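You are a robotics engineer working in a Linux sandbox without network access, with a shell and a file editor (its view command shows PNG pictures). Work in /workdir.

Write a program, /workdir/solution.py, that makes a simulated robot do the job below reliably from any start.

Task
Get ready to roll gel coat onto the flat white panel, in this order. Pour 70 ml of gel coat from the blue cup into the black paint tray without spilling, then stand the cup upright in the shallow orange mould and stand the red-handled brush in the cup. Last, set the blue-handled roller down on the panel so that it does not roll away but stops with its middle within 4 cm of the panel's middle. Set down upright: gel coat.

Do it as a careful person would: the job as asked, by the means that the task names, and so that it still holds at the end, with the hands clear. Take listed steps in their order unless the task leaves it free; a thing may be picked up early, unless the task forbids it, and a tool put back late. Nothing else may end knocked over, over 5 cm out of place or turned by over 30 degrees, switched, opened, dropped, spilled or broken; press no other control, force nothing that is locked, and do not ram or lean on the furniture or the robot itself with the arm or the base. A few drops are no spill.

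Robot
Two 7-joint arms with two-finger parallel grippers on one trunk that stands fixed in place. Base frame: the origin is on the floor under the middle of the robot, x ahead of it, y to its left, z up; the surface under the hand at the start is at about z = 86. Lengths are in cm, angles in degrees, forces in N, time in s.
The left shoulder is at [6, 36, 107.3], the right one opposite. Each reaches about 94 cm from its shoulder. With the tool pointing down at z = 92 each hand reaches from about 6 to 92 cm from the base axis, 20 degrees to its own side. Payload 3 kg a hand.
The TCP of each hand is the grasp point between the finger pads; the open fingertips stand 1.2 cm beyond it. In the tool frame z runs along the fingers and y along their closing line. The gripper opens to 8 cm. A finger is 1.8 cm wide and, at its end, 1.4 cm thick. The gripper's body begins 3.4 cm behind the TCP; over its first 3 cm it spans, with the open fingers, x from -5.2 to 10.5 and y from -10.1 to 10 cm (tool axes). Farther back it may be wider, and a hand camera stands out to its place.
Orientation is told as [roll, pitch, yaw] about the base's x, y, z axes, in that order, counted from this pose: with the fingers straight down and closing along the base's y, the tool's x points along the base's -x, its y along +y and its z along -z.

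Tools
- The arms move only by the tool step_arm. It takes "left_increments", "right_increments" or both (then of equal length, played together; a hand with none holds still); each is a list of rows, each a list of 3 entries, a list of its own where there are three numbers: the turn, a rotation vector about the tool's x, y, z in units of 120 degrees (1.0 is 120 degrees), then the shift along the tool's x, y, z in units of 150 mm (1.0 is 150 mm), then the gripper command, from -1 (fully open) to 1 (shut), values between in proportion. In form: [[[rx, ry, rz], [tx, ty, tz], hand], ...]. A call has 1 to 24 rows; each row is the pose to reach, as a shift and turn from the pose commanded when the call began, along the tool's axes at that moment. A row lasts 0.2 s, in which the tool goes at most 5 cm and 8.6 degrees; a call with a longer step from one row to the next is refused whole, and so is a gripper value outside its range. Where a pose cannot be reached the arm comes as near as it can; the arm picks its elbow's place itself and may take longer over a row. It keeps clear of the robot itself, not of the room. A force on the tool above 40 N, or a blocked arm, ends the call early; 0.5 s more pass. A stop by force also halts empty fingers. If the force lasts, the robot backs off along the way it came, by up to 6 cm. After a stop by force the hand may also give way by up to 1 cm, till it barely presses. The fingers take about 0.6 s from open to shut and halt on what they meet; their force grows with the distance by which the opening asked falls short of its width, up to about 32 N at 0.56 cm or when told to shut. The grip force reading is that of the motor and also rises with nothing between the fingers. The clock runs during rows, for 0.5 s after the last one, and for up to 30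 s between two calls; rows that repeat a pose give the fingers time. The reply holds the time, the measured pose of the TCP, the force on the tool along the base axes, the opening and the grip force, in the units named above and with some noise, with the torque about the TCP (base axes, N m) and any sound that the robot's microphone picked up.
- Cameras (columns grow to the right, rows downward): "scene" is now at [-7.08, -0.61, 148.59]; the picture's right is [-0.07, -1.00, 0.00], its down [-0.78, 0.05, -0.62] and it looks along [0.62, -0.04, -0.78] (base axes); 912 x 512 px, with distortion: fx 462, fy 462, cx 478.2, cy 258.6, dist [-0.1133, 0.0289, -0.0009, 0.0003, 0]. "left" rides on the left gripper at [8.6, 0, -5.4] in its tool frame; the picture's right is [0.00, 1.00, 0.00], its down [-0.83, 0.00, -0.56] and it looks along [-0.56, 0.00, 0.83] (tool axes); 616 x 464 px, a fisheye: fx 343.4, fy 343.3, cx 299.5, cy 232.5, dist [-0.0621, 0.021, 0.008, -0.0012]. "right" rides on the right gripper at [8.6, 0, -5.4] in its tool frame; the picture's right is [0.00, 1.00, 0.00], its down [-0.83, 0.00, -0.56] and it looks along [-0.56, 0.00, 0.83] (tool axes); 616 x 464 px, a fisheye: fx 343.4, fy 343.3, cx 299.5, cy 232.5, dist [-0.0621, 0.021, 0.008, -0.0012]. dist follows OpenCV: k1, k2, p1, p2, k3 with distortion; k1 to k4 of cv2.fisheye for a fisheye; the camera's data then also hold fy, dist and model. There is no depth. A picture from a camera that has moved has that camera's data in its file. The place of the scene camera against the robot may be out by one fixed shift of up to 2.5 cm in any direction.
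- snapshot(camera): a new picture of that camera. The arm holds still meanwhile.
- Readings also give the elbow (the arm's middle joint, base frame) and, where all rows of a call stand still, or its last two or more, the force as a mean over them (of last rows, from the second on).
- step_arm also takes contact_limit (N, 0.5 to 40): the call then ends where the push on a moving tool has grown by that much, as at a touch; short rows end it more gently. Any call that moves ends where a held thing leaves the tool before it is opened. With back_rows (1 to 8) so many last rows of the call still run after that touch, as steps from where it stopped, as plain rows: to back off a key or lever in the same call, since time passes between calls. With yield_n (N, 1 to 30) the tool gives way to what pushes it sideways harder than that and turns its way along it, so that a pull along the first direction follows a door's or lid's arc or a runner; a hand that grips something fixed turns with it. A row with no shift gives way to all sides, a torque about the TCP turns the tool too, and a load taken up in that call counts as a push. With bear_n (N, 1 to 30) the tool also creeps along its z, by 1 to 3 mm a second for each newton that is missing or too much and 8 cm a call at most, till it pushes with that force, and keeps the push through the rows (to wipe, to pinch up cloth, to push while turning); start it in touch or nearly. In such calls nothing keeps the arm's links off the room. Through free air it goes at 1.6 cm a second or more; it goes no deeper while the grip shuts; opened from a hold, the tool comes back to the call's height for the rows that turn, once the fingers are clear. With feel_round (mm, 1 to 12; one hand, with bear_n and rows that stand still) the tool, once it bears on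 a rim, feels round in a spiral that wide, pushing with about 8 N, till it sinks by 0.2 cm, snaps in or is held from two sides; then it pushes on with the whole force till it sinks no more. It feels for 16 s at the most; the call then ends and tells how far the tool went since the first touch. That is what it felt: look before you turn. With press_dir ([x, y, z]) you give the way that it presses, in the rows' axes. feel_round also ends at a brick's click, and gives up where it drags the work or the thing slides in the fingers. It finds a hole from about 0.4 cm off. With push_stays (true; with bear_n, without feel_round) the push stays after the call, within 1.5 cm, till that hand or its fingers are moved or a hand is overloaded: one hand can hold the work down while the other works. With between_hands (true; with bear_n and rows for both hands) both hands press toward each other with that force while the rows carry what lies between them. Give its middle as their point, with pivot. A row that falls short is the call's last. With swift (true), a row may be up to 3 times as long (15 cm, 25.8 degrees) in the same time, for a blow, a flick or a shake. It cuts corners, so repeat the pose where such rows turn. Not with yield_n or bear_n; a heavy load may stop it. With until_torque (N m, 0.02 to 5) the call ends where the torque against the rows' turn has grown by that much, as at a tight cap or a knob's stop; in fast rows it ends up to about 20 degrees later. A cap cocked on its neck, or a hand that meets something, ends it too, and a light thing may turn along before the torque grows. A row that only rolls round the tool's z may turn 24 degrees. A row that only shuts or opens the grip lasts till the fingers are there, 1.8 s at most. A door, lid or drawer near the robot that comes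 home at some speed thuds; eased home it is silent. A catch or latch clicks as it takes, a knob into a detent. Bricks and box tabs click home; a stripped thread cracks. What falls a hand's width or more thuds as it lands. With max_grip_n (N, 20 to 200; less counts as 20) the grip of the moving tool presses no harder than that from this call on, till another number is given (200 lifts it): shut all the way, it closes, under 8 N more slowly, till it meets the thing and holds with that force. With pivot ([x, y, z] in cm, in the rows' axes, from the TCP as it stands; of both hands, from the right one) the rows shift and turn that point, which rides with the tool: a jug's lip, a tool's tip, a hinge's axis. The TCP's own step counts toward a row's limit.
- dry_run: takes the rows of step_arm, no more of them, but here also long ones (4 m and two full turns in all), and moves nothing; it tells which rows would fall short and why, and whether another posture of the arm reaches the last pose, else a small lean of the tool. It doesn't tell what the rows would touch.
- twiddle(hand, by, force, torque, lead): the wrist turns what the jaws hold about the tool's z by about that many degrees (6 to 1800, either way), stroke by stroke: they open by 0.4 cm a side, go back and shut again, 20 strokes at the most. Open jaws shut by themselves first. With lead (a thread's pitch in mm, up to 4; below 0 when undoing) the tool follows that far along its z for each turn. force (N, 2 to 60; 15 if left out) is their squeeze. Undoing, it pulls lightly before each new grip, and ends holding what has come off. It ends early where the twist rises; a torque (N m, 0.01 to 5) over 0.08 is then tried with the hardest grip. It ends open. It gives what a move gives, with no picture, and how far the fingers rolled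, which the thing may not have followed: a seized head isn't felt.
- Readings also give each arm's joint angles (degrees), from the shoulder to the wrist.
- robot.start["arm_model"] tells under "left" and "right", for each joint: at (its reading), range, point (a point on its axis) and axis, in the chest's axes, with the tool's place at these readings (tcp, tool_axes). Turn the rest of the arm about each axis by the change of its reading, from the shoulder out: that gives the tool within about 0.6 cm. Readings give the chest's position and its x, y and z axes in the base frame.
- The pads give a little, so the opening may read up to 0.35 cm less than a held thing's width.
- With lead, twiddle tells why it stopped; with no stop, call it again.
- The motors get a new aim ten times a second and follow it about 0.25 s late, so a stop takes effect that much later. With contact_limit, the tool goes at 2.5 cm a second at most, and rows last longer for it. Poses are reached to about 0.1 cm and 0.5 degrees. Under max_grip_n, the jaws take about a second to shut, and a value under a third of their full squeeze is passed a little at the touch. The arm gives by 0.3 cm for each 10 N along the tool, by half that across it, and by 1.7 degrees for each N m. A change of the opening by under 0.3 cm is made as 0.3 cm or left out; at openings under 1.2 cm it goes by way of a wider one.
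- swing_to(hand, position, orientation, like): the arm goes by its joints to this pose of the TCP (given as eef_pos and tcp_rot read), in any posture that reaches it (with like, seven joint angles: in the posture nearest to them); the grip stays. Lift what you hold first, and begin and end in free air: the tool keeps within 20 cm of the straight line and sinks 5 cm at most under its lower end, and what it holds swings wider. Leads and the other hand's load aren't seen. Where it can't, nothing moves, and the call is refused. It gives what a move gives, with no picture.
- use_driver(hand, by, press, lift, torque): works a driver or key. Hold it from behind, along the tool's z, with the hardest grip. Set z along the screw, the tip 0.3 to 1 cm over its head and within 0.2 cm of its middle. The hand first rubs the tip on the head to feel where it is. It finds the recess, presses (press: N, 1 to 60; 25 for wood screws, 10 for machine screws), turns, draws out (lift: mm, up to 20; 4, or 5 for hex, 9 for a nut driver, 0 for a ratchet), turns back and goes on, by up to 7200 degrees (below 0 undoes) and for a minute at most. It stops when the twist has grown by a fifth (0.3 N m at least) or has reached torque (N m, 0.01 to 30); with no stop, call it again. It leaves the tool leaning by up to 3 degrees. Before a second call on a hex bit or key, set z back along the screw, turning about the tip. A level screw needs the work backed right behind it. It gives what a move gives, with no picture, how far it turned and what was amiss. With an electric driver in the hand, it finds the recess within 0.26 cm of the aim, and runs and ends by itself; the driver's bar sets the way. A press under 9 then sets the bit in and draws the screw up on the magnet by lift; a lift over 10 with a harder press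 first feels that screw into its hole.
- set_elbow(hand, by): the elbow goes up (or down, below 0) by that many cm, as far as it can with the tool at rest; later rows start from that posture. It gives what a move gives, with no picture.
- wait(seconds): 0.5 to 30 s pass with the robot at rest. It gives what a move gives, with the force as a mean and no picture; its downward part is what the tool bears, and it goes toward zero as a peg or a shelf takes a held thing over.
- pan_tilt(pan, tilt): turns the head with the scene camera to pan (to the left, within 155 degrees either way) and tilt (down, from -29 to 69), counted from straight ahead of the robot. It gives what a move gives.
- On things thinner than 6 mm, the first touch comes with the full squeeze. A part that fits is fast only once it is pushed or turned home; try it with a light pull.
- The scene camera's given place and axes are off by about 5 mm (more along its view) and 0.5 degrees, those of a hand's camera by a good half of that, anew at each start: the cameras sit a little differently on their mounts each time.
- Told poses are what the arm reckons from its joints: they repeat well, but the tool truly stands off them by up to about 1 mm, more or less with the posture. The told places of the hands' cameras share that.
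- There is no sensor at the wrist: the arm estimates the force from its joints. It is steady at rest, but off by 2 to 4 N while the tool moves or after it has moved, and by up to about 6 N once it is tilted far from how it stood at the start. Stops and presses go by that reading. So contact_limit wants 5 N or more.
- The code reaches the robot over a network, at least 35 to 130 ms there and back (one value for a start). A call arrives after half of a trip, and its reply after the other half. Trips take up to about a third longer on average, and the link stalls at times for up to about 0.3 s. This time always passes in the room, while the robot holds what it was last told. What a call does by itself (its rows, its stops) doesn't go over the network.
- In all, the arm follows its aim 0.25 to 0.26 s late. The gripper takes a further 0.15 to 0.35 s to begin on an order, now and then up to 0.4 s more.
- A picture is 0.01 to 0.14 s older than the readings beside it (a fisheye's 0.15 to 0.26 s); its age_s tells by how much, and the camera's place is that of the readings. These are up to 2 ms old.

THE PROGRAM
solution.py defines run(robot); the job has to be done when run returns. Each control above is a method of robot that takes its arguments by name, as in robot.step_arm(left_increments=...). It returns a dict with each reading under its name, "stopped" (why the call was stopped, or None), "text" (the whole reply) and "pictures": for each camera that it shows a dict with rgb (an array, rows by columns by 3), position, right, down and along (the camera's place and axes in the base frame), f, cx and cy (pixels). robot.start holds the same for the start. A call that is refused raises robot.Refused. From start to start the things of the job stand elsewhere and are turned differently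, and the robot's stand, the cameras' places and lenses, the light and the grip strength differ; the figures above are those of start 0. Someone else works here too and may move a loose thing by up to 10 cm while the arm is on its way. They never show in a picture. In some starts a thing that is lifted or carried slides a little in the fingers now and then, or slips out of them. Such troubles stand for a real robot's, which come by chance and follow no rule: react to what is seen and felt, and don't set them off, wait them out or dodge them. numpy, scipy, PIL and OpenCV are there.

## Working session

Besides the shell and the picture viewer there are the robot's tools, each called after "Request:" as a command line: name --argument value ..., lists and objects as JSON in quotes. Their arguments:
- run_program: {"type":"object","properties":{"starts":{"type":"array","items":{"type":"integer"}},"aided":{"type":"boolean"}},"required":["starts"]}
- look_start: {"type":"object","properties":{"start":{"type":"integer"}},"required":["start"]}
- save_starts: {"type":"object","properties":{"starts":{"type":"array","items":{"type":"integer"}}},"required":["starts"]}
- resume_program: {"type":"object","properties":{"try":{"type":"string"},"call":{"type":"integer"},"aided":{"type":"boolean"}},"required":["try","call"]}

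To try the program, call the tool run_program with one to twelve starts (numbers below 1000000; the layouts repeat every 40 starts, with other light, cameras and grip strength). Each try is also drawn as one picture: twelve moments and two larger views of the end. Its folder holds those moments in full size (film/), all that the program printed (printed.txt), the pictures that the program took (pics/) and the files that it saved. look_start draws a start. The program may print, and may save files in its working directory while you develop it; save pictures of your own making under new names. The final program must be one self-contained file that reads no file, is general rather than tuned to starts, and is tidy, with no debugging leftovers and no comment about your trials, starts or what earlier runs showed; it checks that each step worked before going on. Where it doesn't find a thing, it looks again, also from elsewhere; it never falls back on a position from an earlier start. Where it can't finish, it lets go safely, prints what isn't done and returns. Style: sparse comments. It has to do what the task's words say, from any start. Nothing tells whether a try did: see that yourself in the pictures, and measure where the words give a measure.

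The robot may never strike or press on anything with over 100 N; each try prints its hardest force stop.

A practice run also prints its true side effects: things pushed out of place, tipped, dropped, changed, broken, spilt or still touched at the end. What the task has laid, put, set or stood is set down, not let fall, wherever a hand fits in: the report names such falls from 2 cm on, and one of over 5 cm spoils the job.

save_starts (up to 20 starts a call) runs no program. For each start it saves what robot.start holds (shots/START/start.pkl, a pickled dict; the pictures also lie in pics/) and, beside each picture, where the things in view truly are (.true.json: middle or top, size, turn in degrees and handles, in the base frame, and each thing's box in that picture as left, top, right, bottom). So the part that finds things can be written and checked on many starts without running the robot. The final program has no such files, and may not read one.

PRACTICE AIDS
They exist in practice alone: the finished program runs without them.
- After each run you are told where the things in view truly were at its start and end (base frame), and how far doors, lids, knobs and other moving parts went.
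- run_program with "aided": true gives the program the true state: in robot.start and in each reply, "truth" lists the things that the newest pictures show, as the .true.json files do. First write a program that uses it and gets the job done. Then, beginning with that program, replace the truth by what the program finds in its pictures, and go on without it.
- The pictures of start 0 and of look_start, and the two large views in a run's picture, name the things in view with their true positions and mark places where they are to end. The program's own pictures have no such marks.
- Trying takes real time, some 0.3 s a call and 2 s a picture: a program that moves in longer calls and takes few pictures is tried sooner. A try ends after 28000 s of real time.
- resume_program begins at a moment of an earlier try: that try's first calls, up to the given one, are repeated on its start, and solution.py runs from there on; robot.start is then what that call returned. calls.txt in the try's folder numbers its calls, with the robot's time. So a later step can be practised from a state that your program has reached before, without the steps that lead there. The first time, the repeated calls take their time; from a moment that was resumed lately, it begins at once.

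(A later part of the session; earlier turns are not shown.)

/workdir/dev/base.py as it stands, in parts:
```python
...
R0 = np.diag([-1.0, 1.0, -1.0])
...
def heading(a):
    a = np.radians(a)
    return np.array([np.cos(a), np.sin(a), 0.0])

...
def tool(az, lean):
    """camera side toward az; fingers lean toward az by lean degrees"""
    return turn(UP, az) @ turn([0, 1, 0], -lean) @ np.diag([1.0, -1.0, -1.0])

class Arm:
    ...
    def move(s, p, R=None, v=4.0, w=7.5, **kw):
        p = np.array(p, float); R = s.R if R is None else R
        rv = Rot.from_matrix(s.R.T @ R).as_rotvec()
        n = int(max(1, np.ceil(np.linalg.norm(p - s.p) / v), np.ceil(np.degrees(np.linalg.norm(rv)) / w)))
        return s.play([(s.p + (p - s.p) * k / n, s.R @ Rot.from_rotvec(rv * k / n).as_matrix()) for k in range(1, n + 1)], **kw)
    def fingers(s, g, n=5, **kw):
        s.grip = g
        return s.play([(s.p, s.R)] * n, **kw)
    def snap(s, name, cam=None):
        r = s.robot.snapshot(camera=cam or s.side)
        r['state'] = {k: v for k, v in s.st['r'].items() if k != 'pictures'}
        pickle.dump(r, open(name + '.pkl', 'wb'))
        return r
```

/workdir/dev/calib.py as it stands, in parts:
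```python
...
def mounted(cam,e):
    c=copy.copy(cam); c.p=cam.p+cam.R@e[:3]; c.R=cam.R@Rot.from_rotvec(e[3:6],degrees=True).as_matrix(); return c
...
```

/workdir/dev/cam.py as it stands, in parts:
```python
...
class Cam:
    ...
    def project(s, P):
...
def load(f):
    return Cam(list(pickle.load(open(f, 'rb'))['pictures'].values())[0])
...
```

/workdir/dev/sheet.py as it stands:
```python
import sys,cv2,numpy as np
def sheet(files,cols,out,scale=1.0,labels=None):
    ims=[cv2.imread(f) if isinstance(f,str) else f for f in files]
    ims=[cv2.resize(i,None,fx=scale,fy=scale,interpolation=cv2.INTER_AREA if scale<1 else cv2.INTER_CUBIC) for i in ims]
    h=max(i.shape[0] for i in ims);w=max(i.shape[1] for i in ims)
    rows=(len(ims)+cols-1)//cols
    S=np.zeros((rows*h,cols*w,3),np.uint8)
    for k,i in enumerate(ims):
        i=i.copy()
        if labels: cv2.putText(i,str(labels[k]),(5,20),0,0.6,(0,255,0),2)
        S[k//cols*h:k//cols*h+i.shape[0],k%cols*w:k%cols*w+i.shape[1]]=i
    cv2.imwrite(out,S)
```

Request:
run_program --starts '[0]' --aided true

```text
start 0: the program ran to its end; ended at 189 s after 66 calls; force stops 1, the hardest at 46 N; side effects: none; picture: runs/008_start0/film.png
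truly, at the start (base frame, cm): gel coat cup middle [50.6, 17.1, 91.0], turned 160.0 degrees; paint tray middle [45.7, -4.9, 89.2], turned 173.0 degrees; mould top [59.4, 35.1, 86.6], turned 177.0 degrees; laminating brush middle [34.0, 32.5, 86.8], turned -91.0 degrees; resin roller middle [57.5, -49.1, 87.2], turned -26.0 degrees; fibreglass panel middle [76.3, -1.8, 86.6], turned 165.0 degrees; hatch mould middle [59.4, 35.1, 87.3], turned 177.0 degrees; fume fan vanes middle [98.4, -7.1, 112.5], turned to 0.0 degrees (shut 0.0, open 180.0); mixing cup middle [84.5, 39.0, 91.0], turned -90.0 degrees; resin jug middle [83.3, 53.0, 93.2], turned 100.0 degrees; mixing cup middle [86.5, 29.0, 91.0], turned -90.0 degrees
truly, at the end (base frame, cm): gel coat cup middle [50.6, 17.1, 91.0], turned 160.0 degrees; paint tray middle [45.7, -4.9, 89.2], turned 173.0 degrees; mould top [59.4, 35.1, 86.6], turned 177.0 degrees; laminating brush middle [34.0, 32.5, 86.8], turned -91.0 degrees; resin roller middle [57.5, -49.1, 87.2], turned -26.0 degrees; fibreglass panel middle [76.3, -1.8, 86.6], turned 165.0 degrees; vice jaw middle [30.0, 87.0, 93.0], slid to 0.0 (shut 0.0, open 8.0); hatch mould middle [59.4, 35.1, 87.3], turned 177.0 degrees; sanding block middle [64.0, 82.5, 87.5], turned -4.0 degrees; vent cock middle [80.7, 71.5, 93.1], turned to 0.0 degrees (shut 0.0, open 90.0); laminate offcut middle [61.0, 92.0, 86.4], turned -98.0 degrees; resin jug middle [83.3, 53.0, 93.2], turned 100.0 degrees; pump switch middle [80.7, 78.9, 93.1], turned to 0.0 degrees (shut 0.0, open 90.0); laminate offcut middle [66.0, 91.6, 86.4], turned -86.0 degrees; fume fan vanes middle [98.4, -7.1, 112.5], turned to 0.0 degrees (shut 0.0, open 180.0); laminate offcut middle [71.0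, 91.2, 86.4], turned -74.0 degrees
truly, parts that move: fume fan vanes turns from 0 (shut) to 180 (open) degrees: 0 at the start, 0 to 0 on the way, 0 at the end; resin scale tare button slides from 0 (shut) to 2 (open) mm: -0 at the start, -0 to -0 on the way, -0 at the end; vent cock turns from 0 (shut) to 90 (open) degrees: 0 at the start, 0 to 0 on the way, 0 at the end; vice jaw slides from 0 (shut) to 80 (open) mm: 0 at the start, 0 to 0 on the way, 0 at the end; pump switch turns from 0 (shut) to 90 (open) degrees: 0 at the start, 0 to 0 on the way, 0 at the end
180 0 0 n [0. 0. 1.] support 1.24 [1.4, 0.3, 1.6]  the force on the tool changed by as much as was asked; the 
180 -30 0 n [0.5   0.002 0.866] support 1.52 [1.9, 0.7, 0.5] the force on the tool changed by as much as was asked; the c
180 -42 0 n [0.665 0.001 0.747] support 2.67 [1.0, 0.7, 1.5] the force on the tool changed by as much as was asked; the c
180 0 25 n [0.002 0.427 0.904] support 1.67 [1.5, 0.4, 1.2]  the force on the tool changed by as much as was asked; the 
180 0 35 n [-0.005  0.569  0.822] support 2.49 [1.2, -0.3, 1.2] the force on the tool changed by as much as was asked; the c
180 0 -25 n [ 0.    -0.423  0.906] support 1.67 [1.4, 0.3, 2.5]  the force on the tool changed by as much as was asked; the 
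180 0 -35 n [-0.003 -0.565  0.825] support 2.39 [1.9, -1.7, 2.5] the force on the tool changed by as much as was asked; the c
180 45 0 n [-0.703  0.001  0.711] support 1.53 [1.5, 0.2, 1.3]  the force on the tool changed by as much as was asked; the 
180 55 0 n [-0.811  0.004  0.585] support 1.59 [0.8, 1.4, 1.7] the force on the tool changed by as much as was asked; the c
180 65 0 n [-0.905  0.001  0.426] support 2.81 [1.8, 0.4, 1.2]  the force on the tool changed by as much as was asked; the 
180 30 25 n [-0.5    0.366  0.785] support 1.89 [2.3, -0.2, 0.9]  the force on the tool changed by as much as was asked; the 
180 30 -25 n [-0.497 -0.367  0.786] support 1.9 [2.4, 0.9, 1.7]  the force on the tool changed by as much as was asked; the 
180 0 12 n [0.    0.199 0.98 ] support 2.32 [1.8, 1.5, 0.4]  the force on the tool changed by as much as was asked; the 
180 30 0 n [-0.505  0.     0.863] support 1.51 [2.4, 0.7, 0.4]  the force on the tool changed by as much as was asked; the
```

```bash
cd /workdir; cat > dev/level.py <<'E'
import sys; sys.path.insert(0,'dev')
from calib import *
from sheet import *
from scipy.ndimage import map_coordinates, gaussian_filter1d
UP=np.array([0,0,1.])
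RIM,BORE,TAPER,DEEP=3.6,3.45,0.08,9.83
A=np.radians(np.arange(0,360,2.))
def unit(v): return v/np.linalg.norm(v,axis=-1,keepdims=True)
def spokes(axis):
    e=unit(np.cross([0.3,0.9,0.1],axis)); return np.cos(A)[:,None]*e+np.sin(A)[:,None]*np.cross(axis,e)
def rim_pts(c,axis): return c-0.07*axis+RIM*spokes(axis)
def pool_pts(c,axis,z):
    u=spokes(axis); top=c+BORE*u; dn=-axis-TAPER*u
    d=(z-top[:,2])/dn[:,2]
    return top+d[:,None]*dn,d
def volume(axis,drop):
    # liquid below the plane that is `drop` under the rim's middle
    d=(np.arange(200)+.5)*DEEP/200; r=BORE-TAPER*d; s=max(np.hypot(axis[0],axis[1]),1e-4)
    t=np.clip((drop-d*axis[2])/s/r,-1,1)
    return (r*r*(np.arccos(t)-t*np.sqrt(1-t*t))).sum()*DEEP/200
def kept(deg):
    a=np.radians(deg); return volume(np.array([np.sin(a),0,np.cos(a)]),BORE*np.sin(a))
def profiles(cam,P,w,step=.25):
    uv=cam.project(P); t=np.roll(uv,-1,0)-np.roll(uv,1,0); n=unit(np.stack([t[:,1],-t[:,0]],1))
    n*=np.sign(((uv-uv.mean(0))*n).sum(1))[:,None]
    s=np.arange(-w,w+.01,step); q=(uv[:,None]+n[:,None]*s[None,:,None]).astype(np.float32)
    pr=cv2.remap(cam.rgb.astype(np.float32),q[...,0],q[...,1],cv2.INTER_LINEAR)
    ok=(uv[:,1]<452-0.00062*(uv[:,0]-300)**2-w)&(uv[:,1]>w)
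    return pr,q,n,ok
def fit(cam,c,axis,z=None,show=False):
    ex=unit(np.cross([0.3,0.9,0.1],axis)); ey=np.cross(axis,ex)
    ax=lambda x: unit(axis+np.radians(x[3])*ex+np.radians(x[4])*ey)
    x=np.r_[c,0,0,0]
    def rim_edges(w):
        pr,q,n,ok=profiles(cam,rim_pts(x[:3],ax(x)),w)
        b=pr[...,2]-pr[...,0]
        g=-gaussian_filter1d(gaussian_filter1d(b,1,axis=0,mode='wrap'),3,axis=1,order=1)
        return q[np.arange(len(q)),g.argmax(1)],n,ok
    def rr(x,E): return ((cam.project(rim_pts(x[:3],ax(x)))-E[0])*E[1]).sum(1)[E[2]]
    for w in (20,8,3):
        E=rim_edges(w); x=least_squares(lambda x:np.r_[rr(x,E),x[3:]*.5],x,loss='cauchy',f_scale=w/6).x
    def seen(P,d):
        a=ax(x); t=((x[:3]-cam.p)@a)/((P-cam.p)@a); m=cam.p+(P-cam.p)*t[:,None]
        return (np.linalg.norm(m-x[:3],axis=1)<BORE-.1)&(d>.3)&(d<DEEP-.2)
    def pool_g(x,w):
        P,d=pool_pts(x[:3],ax(x),x[5]); pr,q,n,ok=profiles(cam,P,w)
        L=np.log(gaussian_filter1d(pr,1.5,axis=0,mode='wrap')+10)
        return np.linalg.norm(gaussian_filter1d(L,4,axis=1,order=1),axis=-1),q,n,ok&seen(P,d)
    Z=np.arange(-8,-1,.05)+x[2]; S=[]
    for z in Z:
        x[5]=z; g,q,n,ok=pool_g(x,3); S.append(np.sqrt(g.max(1))[ok].mean() if ok.sum()>40 else 0)
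    x[5]=Z[np.argmax(S)]
    for w in (6,4,3):
        g,q,n,ok=pool_g(x,w); F=(q[np.arange(len(q)),g.argmax(1)],n,ok); E=rim_edges(3)
        pf=lambda x:((cam.project(pool_pts(x[:3],ax(x),x[5])[0])-F[0])*F[1]).sum(1)[F[2]]
        r=least_squares(lambda x:np.r_[rr(x,E),pf(x),x[3:5]*.1],x,loss='cauchy',f_scale=w/6); x=r.x
    im=None
    if show:
        im=cv2.resize(np.clip(cam.rgb[:,:,::-1]*1.5,0,255).astype(np.uint8),None,fx=3,fy=3,interpolation=cv2.INTER_CUBIC)
        for p in np.r_[E[0][E[2]],F[0][F[2]]]: cv2.circle(im,tuple(np.round(p*3+1).astype(int)),1,(0,0,255),-1)
        im=im[650:,400:1350]
    return x[:3],ax(x),volume(ax(x),x[2]-x[5]),np.median(abs(rr(x,E))),np.median(abs(pf(x))),im
if __name__=='__main__':
    from base import R0
    e=pickle.load(open('dev/e0.pkl','rb'))[0]
    print([(d,round(kept(d),1)) for d in range(45,86,3)], [round(volume(UP,10-h),1) for h in (2.1,3.97,5.68,7.23)])
    ims=[]
    for D,N in (('runs/004_start0/',['grip','lift','over','t30b','t45b','back']),('runs/005_start0/',['grip','lift','over','t30c','t45c','t50c','t55c','t60c','t63c','t66c','t72c','back'])):
      for n in N:
        r=pickle.load(open(D+n+'.pkl','rb')); s=r['state']; cam=mounted(load(D+n+'.pkl'),e)
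        R=Rot.from_euler('xyz',s['left_tcp_rot'],degrees=True).as_matrix()@R0; p=np.array(s['left_eef_pos'])
        a=np.array([np.sin(np.radians(35)),0,-np.cos(np.radians(35))])
        c,ax,V,m1,m2,im=fit(cam,p+R@(1.4*a+.17*np.array([-a[2],0,a[0]])),R@a,show=True)
        t=[t for t in r['truth'] if t['name']=='gel coat cup'][0]
        print(n,np.round(R.T@(c-p),2),'tilt',np.degrees(np.arccos(ax[2])).round(1),t['tilt'],'mid err',np.round(c-5*ax-t['centre'],2),'V %.1f'%V,'kept %.1f'%kept(np.degrees(np.arccos(ax[2]))),m1.round(2),m2.round(2))
        ims.append(im)
    sheet([ims[1],ims[8],ims[9],ims[-1]],2,'dev/a.png')
E
python3 dev/level.py
```

```text
[(45, np.float64(175.2)), (48, np.float64(164.1)), (51, np.float64(151.9)), (54, np.float64(138.4)), (57, np.float64(123.4)), (60, np.float64(106.6)), (63, np.float64(89.5)), (66, np.float64(72.8)), (69, np.float64(57.1)), (72, np.float64(42.5)), (75, np.float64(29.3)), (78, np.float64(17.8)), (81, np.float64(8.3)), (84, np.float64(1.5))] [np.float64(45.2), np.float64(94.3), np.float64(144.1), np.float64(193.7)]
grip [ 1.13 -0.01 -1.25] tilt 0.9 0 mid err [ 0.01 -0.05  0.26] V 132.4 kept 288.2 0.04 0.21
lift [ 1.14 -0.02 -1.22] tilt 0.5 0 mid err [-0.04 -0.04  0.26] V 132.7 kept 289.1 0.02 0.22
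over [ 1.14 -0.05 -1.24] tilt 0.6 0 mid err [-0.03 -0.02  0.29] V 131.4 kept 288.9 0.02 0.24
t30b [ 1.18 -0.03 -1.29] tilt 31.4 30 mid err [-0.11 -0.1   0.26] V 127.1 kept 216.8 0.21 0.27
t45b [ 1.17 -0.   -1.27] tilt 43.8 43 mid err [-0.05 -0.24  0.15] V 131.7 kept 179.3 0.12 0.5
back [ 1.13 -0.06 -1.24] tilt 1.5 1 mid err [-0.1   0.07  0.23] V 127.7 kept 286.8 0.22 0.58
grip [ 1.17 -0.04 -1.28] tilt 0.5 0 mid err [-0.05  0.01  0.28] V 128.2 kept 289.1 0.03 0.34
lift [ 1.42 -0.07 -1.26] tilt 1.1 1 mid err [-0.05  0.05  0.28] V 128.8 kept 287.6 0.18 0.33
over [ 1.32 -0.07 -1.17] tilt 1.5 1 mid err [0.03 0.   0.31] V 131.0 kept 286.7 0.06 0.25
t30c [ 1.37 -0.03 -1.2 ] tilt 30.2 30 mid err [-0.16  0.1   0.24] V 132.8 kept 219.9 0.03 0.3
t45c [ 1.37 -0.06 -1.19] tilt 44.6 45 mid err [-0.26  0.15  0.13] V 133.8 kept 176.8 0.21 0.43
t50c [ 1.38 -0.04 -1.2 ] tilt 50.0 49 mid err [-0.17  0.15  0.15] V 129.8 kept 156.2 0.23 0.23
t55c [ 1.39 -0.04 -1.18] tilt 54.7 54 mid err [-0.2   0.19  0.13] V 130.9 kept 135.2 0.22 0.24
t60c [ 1.37 -0.03 -1.18] tilt 59.2 59 mid err [-0.26  0.21  0.06] V 124.9 kept 111.1 0.13 0.23
t63c [ 1.39 -0.02 -1.2 ] tilt 62.1 62 mid err [-0.18  0.14  0.1 ] V 110.2 kept 94.8 0.05 0.26
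t66c [ 1.39 -0.02 -1.2 ] tilt 64.8 64 mid err [-0.17  0.23  0.07] V 94.4 kept 79.3 0.23 0.25
t72c [ 1.35 -0.04 -1.21] tilt 70.2 70 mid err [-0.16  0.15 -0.01] V 64.1 kept 51.0 0.23 0.22
back [ 1.42 -0.06 -1.15] tilt 9.0 8 mid err [-0.09  0.08  0.22] V 65.0 kept 270.2 0.03 0.01
```

View /workdir/dev/a.png

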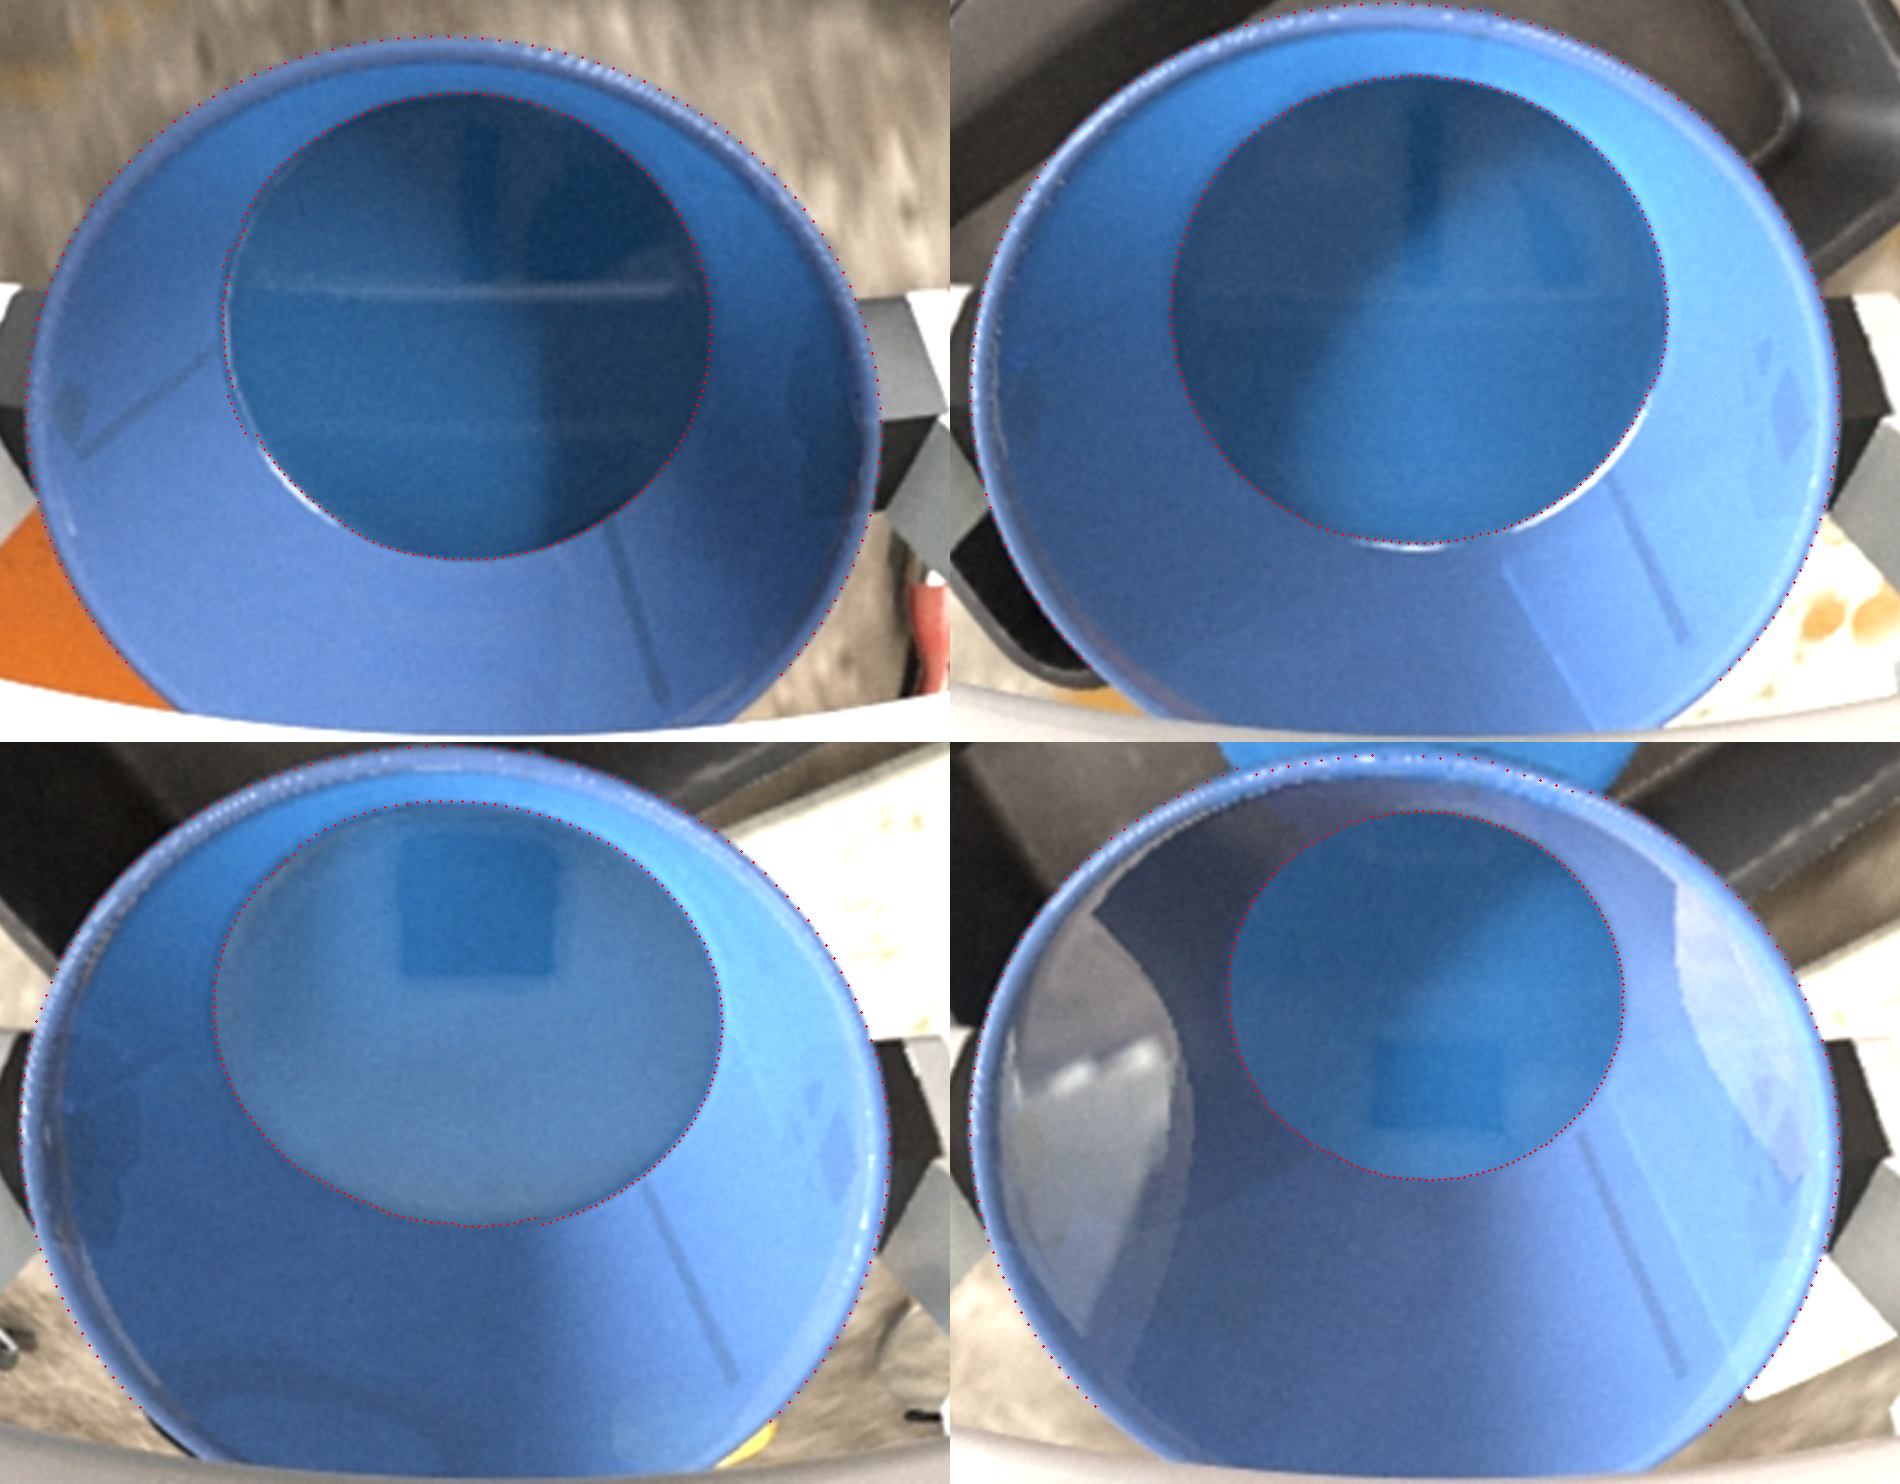

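```bash
cd /workdir; cat > dev/e5.py <<'E'
def run(robot):
    global VERBOSE
    VERBOSE = False
    st = {'r': robot.start}
    L, Rr = Arm(robot, 'left', st), Arm(robot, 'right', st)
    T = {t['name']: t for t in robot.start['truth']}
    c = np.array(T['gel coat cup']['centre'])
    spot = np.array([52.0, 62.0]) if c[1] > 10 else np.array([45.0, 50.0])
    final = {50.6: 74, 45.0: 66, 45.8: 80}[c[0]]
    def view(A, name, target, az, lean, dist):
        R = tool(az, lean)
        al = R @ np.array([-0.562, 0, 0.827])
        A.move(target - al * dist - R @ np.array([8.6, 0, -5.4]), R)
        return A.snap(name)
    Rr.move([30, -65, 124])
    view(L, 'c0', c, 200, 25, 34)
    view(L, 'c1', c, 140, 10, 30)
    view(L, 'c2', c, 80, 35, 27)
    az = 80
    R = tool(az, 35)
    rim = np.array([c[0], c[1], 96.0])
    g = rim - 1.4 * UP - 0.17 * heading(az)
    L.move(g - 5 * heading(az) + 4 * UP, R); L.snap('pre0')
    L.move(g - 5 * heading(az), R); L.snap('pre1')
    L.move(g, R, v=1.0); L.snap('at')
    L.fingers(1.0, 7, max_grip_n=30); L.snap('grip'); print(st['r']['left_gripper_width'], st['r']['left_gripper_force'])
    L.move(g + 8 * UP, R, v=1.5); L.snap('lift')
    lip_t = R.T @ (rim + 3.6 * heading(az) - g)
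    def at(tilt):
        Rt = tool(az, 35 - tilt)
        return np.array([spot[0], spot[1], 90 + 10 * np.cos(np.radians(tilt))]) - Rt @ lip_t, Rt
    L.move(*at(0), v=2); L.snap('u0')
    for t in (15, 30, 40, 48):
        L.move(*at(t), v=1.0, w=3.0); st['r'] = robot.wait(seconds=1); L.snap(f'u{t}')
    L.move(*at(final), v=1.0, w=2.0)
    for k in range(8):
        L.snap(f'p{k}'); st['r'] = robot.wait(seconds=1.5)
    for t in (48, 40, 30, 15, 0):
        L.move(*at(t), v=1.0, w=3.0); st['r'] = robot.wait(seconds=1); L.snap(f'd{t}')
    print(st['r']['left_gripper_width'], st['r']['left_gripper_force'])
    L.move(g + 8 * UP, R, v=2)
    L.move(g + 1 * UP, R, v=1.5); L.move(g, R, v=0.3)
    L.fingers(-1.0); L.move(g - 5 * heading(az), R, v=1); L.snap('end'); L.move(L.p + 10 * UP)
E
cat dev/base.py dev/e5.py > solution.py
```

```text
(no output)
```

Request:
run_program --starts '[0,3,9]' --aided true

```text
start 0: the program ran to its end; ended at 91 s after 70 calls; force stops 0; side effects: spilled 79 ml or g; something was spilt; picture: runs/009_start0/film.png
truly, at the start (base frame, cm): gel coat cup middle [50.6, 17.1, 91.0], turned 160.0 degrees; paint tray middle [45.7, -4.9, 89.2], turned 173.0 degrees; mould top [59.4, 35.1, 86.6], turned 177.0 degrees; laminating brush middle [34.0, 32.5, 86.8], turned -91.0 degrees; resin roller middle [57.5, -49.1, 87.2], turned -26.0 degrees; fibreglass panel middle [76.3, -1.8, 86.6], turned 165.0 degrees; hatch mould middle [59.4, 35.1, 87.3], turned 177.0 degrees; fume fan vanes middle [98.4, -7.1, 112.5], turned to 0.0 degrees (shut 0.0, open 180.0); mixing cup middle [84.5, 39.0, 91.0], turned -90.0 degrees; resin jug middle [83.3, 53.0, 93.2], turned 100.0 degrees; mixing cup middle [86.5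, 29.0, 91.0], turned -90.0 degrees
truly, at the end (base frame, cm): gel coat cup middle [50.5, 17.2, 91.0], turned 160.0 degrees; paint tray middle [45.7, -4.9, 89.2], turned 173.0 degrees; mould top [59.4, 35.1, 86.6], turned 177.0 degrees; laminating brush middle [34.0, 32.5, 86.8], turned -91.0 degrees; resin roller middle [57.5, -49.1, 87.2], turned -26.0 degrees; fibreglass panel middle [76.3, -1.8, 86.6], turned 165.0 degrees; hatch mould middle [59.4, 35.1, 87.3], turned 177.0 degrees; mixing cup middle [86.5, 29.0, 91.0], turned -90.0 degrees; front carton flap middle [47.0, -95.3, 97.9], turned to 214.2 degrees (shut 0.0, open 190.0)
truly, parts that move: fume fan vanes turns from 0 (shut) to 180 (open) degrees: 0 at the start, 0 to 0 on the way, 0 at the end; front carton flap turns from 0 (shut) to 190 (open) degrees: 214.2 at the start, 214.2 to 214.2 on the way, 214.2 at the end; vent cock turns from 0 (shut) to 90 (open) degrees: 0 at the start, 0 to 0 on the way, 0 at the end; pump switch turns from 0 (shut) to 90 (open) degrees: 0 at the start, 0 to 0 on the way, 0 at the end; vice jaw slides from 0 (shut) to 80 (open) mm: 0 at the start, 0 to 0 on the way, 0 at the end
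7.11 32.6
7.06 30.5

start 3: the program ran to its end; ended at 83 s after 70 calls; force stops 0; side effects: spilled 41 ml or g; something was spilt; picture: runs/009_start3/film.png
truly, at the start (base frame, cm): gel coat cup middle [45.0, 5.0, 91.0], turned -90.0 degrees; paint tray middle [44.1, -18.1, 89.2], turned -178.0 degrees; mould top [65.2, 18.2, 86.6], turned -105.0 degrees; laminating brush middle [39.6, 19.7, 86.8], turned -44.0 degrees; resin roller middle [44.5, -58.9, 87.2], turned 172.0 degrees; fibreglass panel middle [75.0, -23.5, 86.6], turned 67.0 degrees; hatch mould middle [65.2, 18.2, 87.3], turned -105.0 degrees; mixing cup middle [86.5, 24.0, 91.0], turned -90.0 degrees; mixing cup middle [84.5, 34.0, 91.0], turned -90.0 degrees
truly, at the end (base frame, cm): gel coat cup middle [45.1, 5.1, 91.0], turned -90.0 degrees; paint tray middle [44.1, -18.1, 89.2], turned -178.0 degrees; mould top [65.2, 18.2, 86.6], turned -105.0 degrees; laminating brush middle [39.6, 19.7, 86.8], turned -44.0 degrees; resin roller middle [44.5, -58.9, 87.2], turned 172.0 degrees; fibreglass panel middle [75.0, -23.5, 86.6], turned 67.0 degrees; hatch mould middle [65.2, 18.2, 87.3], turned -105.0 degrees; roller drum middle [32.4, -56.6, 87.2], turned to 1.3 degrees (shut 0.0, open 360.0)
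truly, parts that move: roller drum turns from 0 (shut) to 360 (open) degrees: 1.3 at the start, 1.3 to 1.3 on the way, 1.3 at the end; vent cock turns from 0 (shut) to 90 (open) degrees: 0 at the start, 0 to 0 on the way, 0 at the end; vice jaw slides from 0 (shut) to 80 (open) mm: 0 at the start, 0 to 0 on the way, 0 at the end; vice screw bar turns from 0 (shut) to 200 (open) degrees: 0 at the start, 0 to 0 on the way, 0 at the end
7.24 27.3
7.22 26.9

start 9: the program ran to its end; ended at 85 s after 70 calls; force stops 0; side effects: spilled 105 ml or g; something was spilt; picture: runs/009_start9/film.png
truly, at the start (base frame, cm): gel coat cup middle [45.8, 9.4, 91.0], turned -5.0 degrees; paint tray middle [31.7, -14.9, 89.2], turned 7.0 degrees; mould top [56.5, 30.0, 86.6], turned -90.0 degrees; laminating brush middle [38.4, 32.5, 86.8], turned 104.0 degrees; resin roller middle [46.3, -47.7, 87.2], turned 21.0 degrees; fibreglass panel middle [61.1, -18.3, 86.6], turned 172.0 degrees; mixing cup middle [74.5, 39.0, 91.0], turned -90.0 degrees; hatch mould middle [56.5, 30.0, 87.3], turned -90.0 degrees; mixing cup middle [76.5, 29.0, 91.0], turned -90.0 degrees; resin jug middle [73.3, 53.0, 93.2], turned 100.0 degrees; roller drum middle [57.9, -43.7, 87.2], turned to 0.9 degrees (shut 0.0, open 360.0); catalyst pump middle [97.4, 30.0, 113.1], slid to -0.0 (shut 0.0, open 1.3); resin scale tare button middle [82.4, 46.5, 87.9], slid to -0.0 (shut 0.0, open 0.2); fume fan vanes middle [88.4, -7.1, 112.5], turned to 0.0 degrees (shut 0.0, open 180.0); pump collar middle [101.3, 30.0, 105.5], turned -90.0 degrees; black cable middle [75.5, -44.9, 86.4]
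truly, at the end (base frame, cm): gel coat cup middle [46.1, 9.7, 91.0], turned 0.0 degrees; paint tray middle [31.7, -14.9, 89.2], turned 7.0 degrees; mould top [56.5, 30.0, 86.6], turned -90.0 degrees; laminating brush middle [38.4, 32.5, 86.8], turned 104.0 degrees; resin roller middle [46.3, -47.7, 87.2], turned 21.0 degrees; fibreglass panel middle [61.1, -18.3, 86.6], turned 172.0 degrees; hatch mould middle [56.5, 30.0, 87.3], turned -90.0 degrees; left carton flap middle [59.1, -70.0, 99.0], turned to 200.2 degrees (shut 0.0, open 190.0); front carton flap middle [37.0, -95.3, 97.9], turned to 214.2 degrees (shut 0.0, open 190.0); mixing cup middle [76.5, 29.0, 91.0], turned -90.0 degrees; wax tin middle [85.5, 9.0, 87.5], turned -90.0 degrees; fume fan speed dial middle [85.7, -6.3, 90.7], turned to 0.0 degrees (shut 0.0, open 120.0); rubber mallet middle [33.0, -84.7, 88.6], turned -94.0 degrees
truly, parts that move: roller drum turns from 0 (shut) to 360 (open) degrees: 0.9 at the start, 0.9 to 0.9 on the way, 0.9 at the end; catalyst pump slides from 0 (shut) to 13 (open) mm: -0 at the start, -0 to -0 on the way, -0 at the end; resin scale tare button slides from 0 (shut) to 2 (open) mm: -0 at the start, -0 to -0 on the way, -0 at the end; fume fan vanes turns from 0 (shut) to 180 (open) degrees: 0 at the start, 0 to 0 on the way, 0 at the end; left carton flap turns from 0 (shut) to 190 (open) degrees: 200.2 at the start, 200.2 to 200.2 on the way, 200.2 at the end; front carton flap turns from 0 (shut) to 190 (open) degrees: 214.2 at the start, 214.2 to 214.2 on the way, 214.2 at the end; fume fan speed dial turns from 0 (shut) to 120 (open) degrees: 0 at the start, 0 to 0 on the way, 0 at the end; vent cock turns from 0 (shut) to 90 (open) degrees: 0 at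 the start, 0 to 0 on the way, 0 at the end
7.19 32.1
7.08 27.7
```

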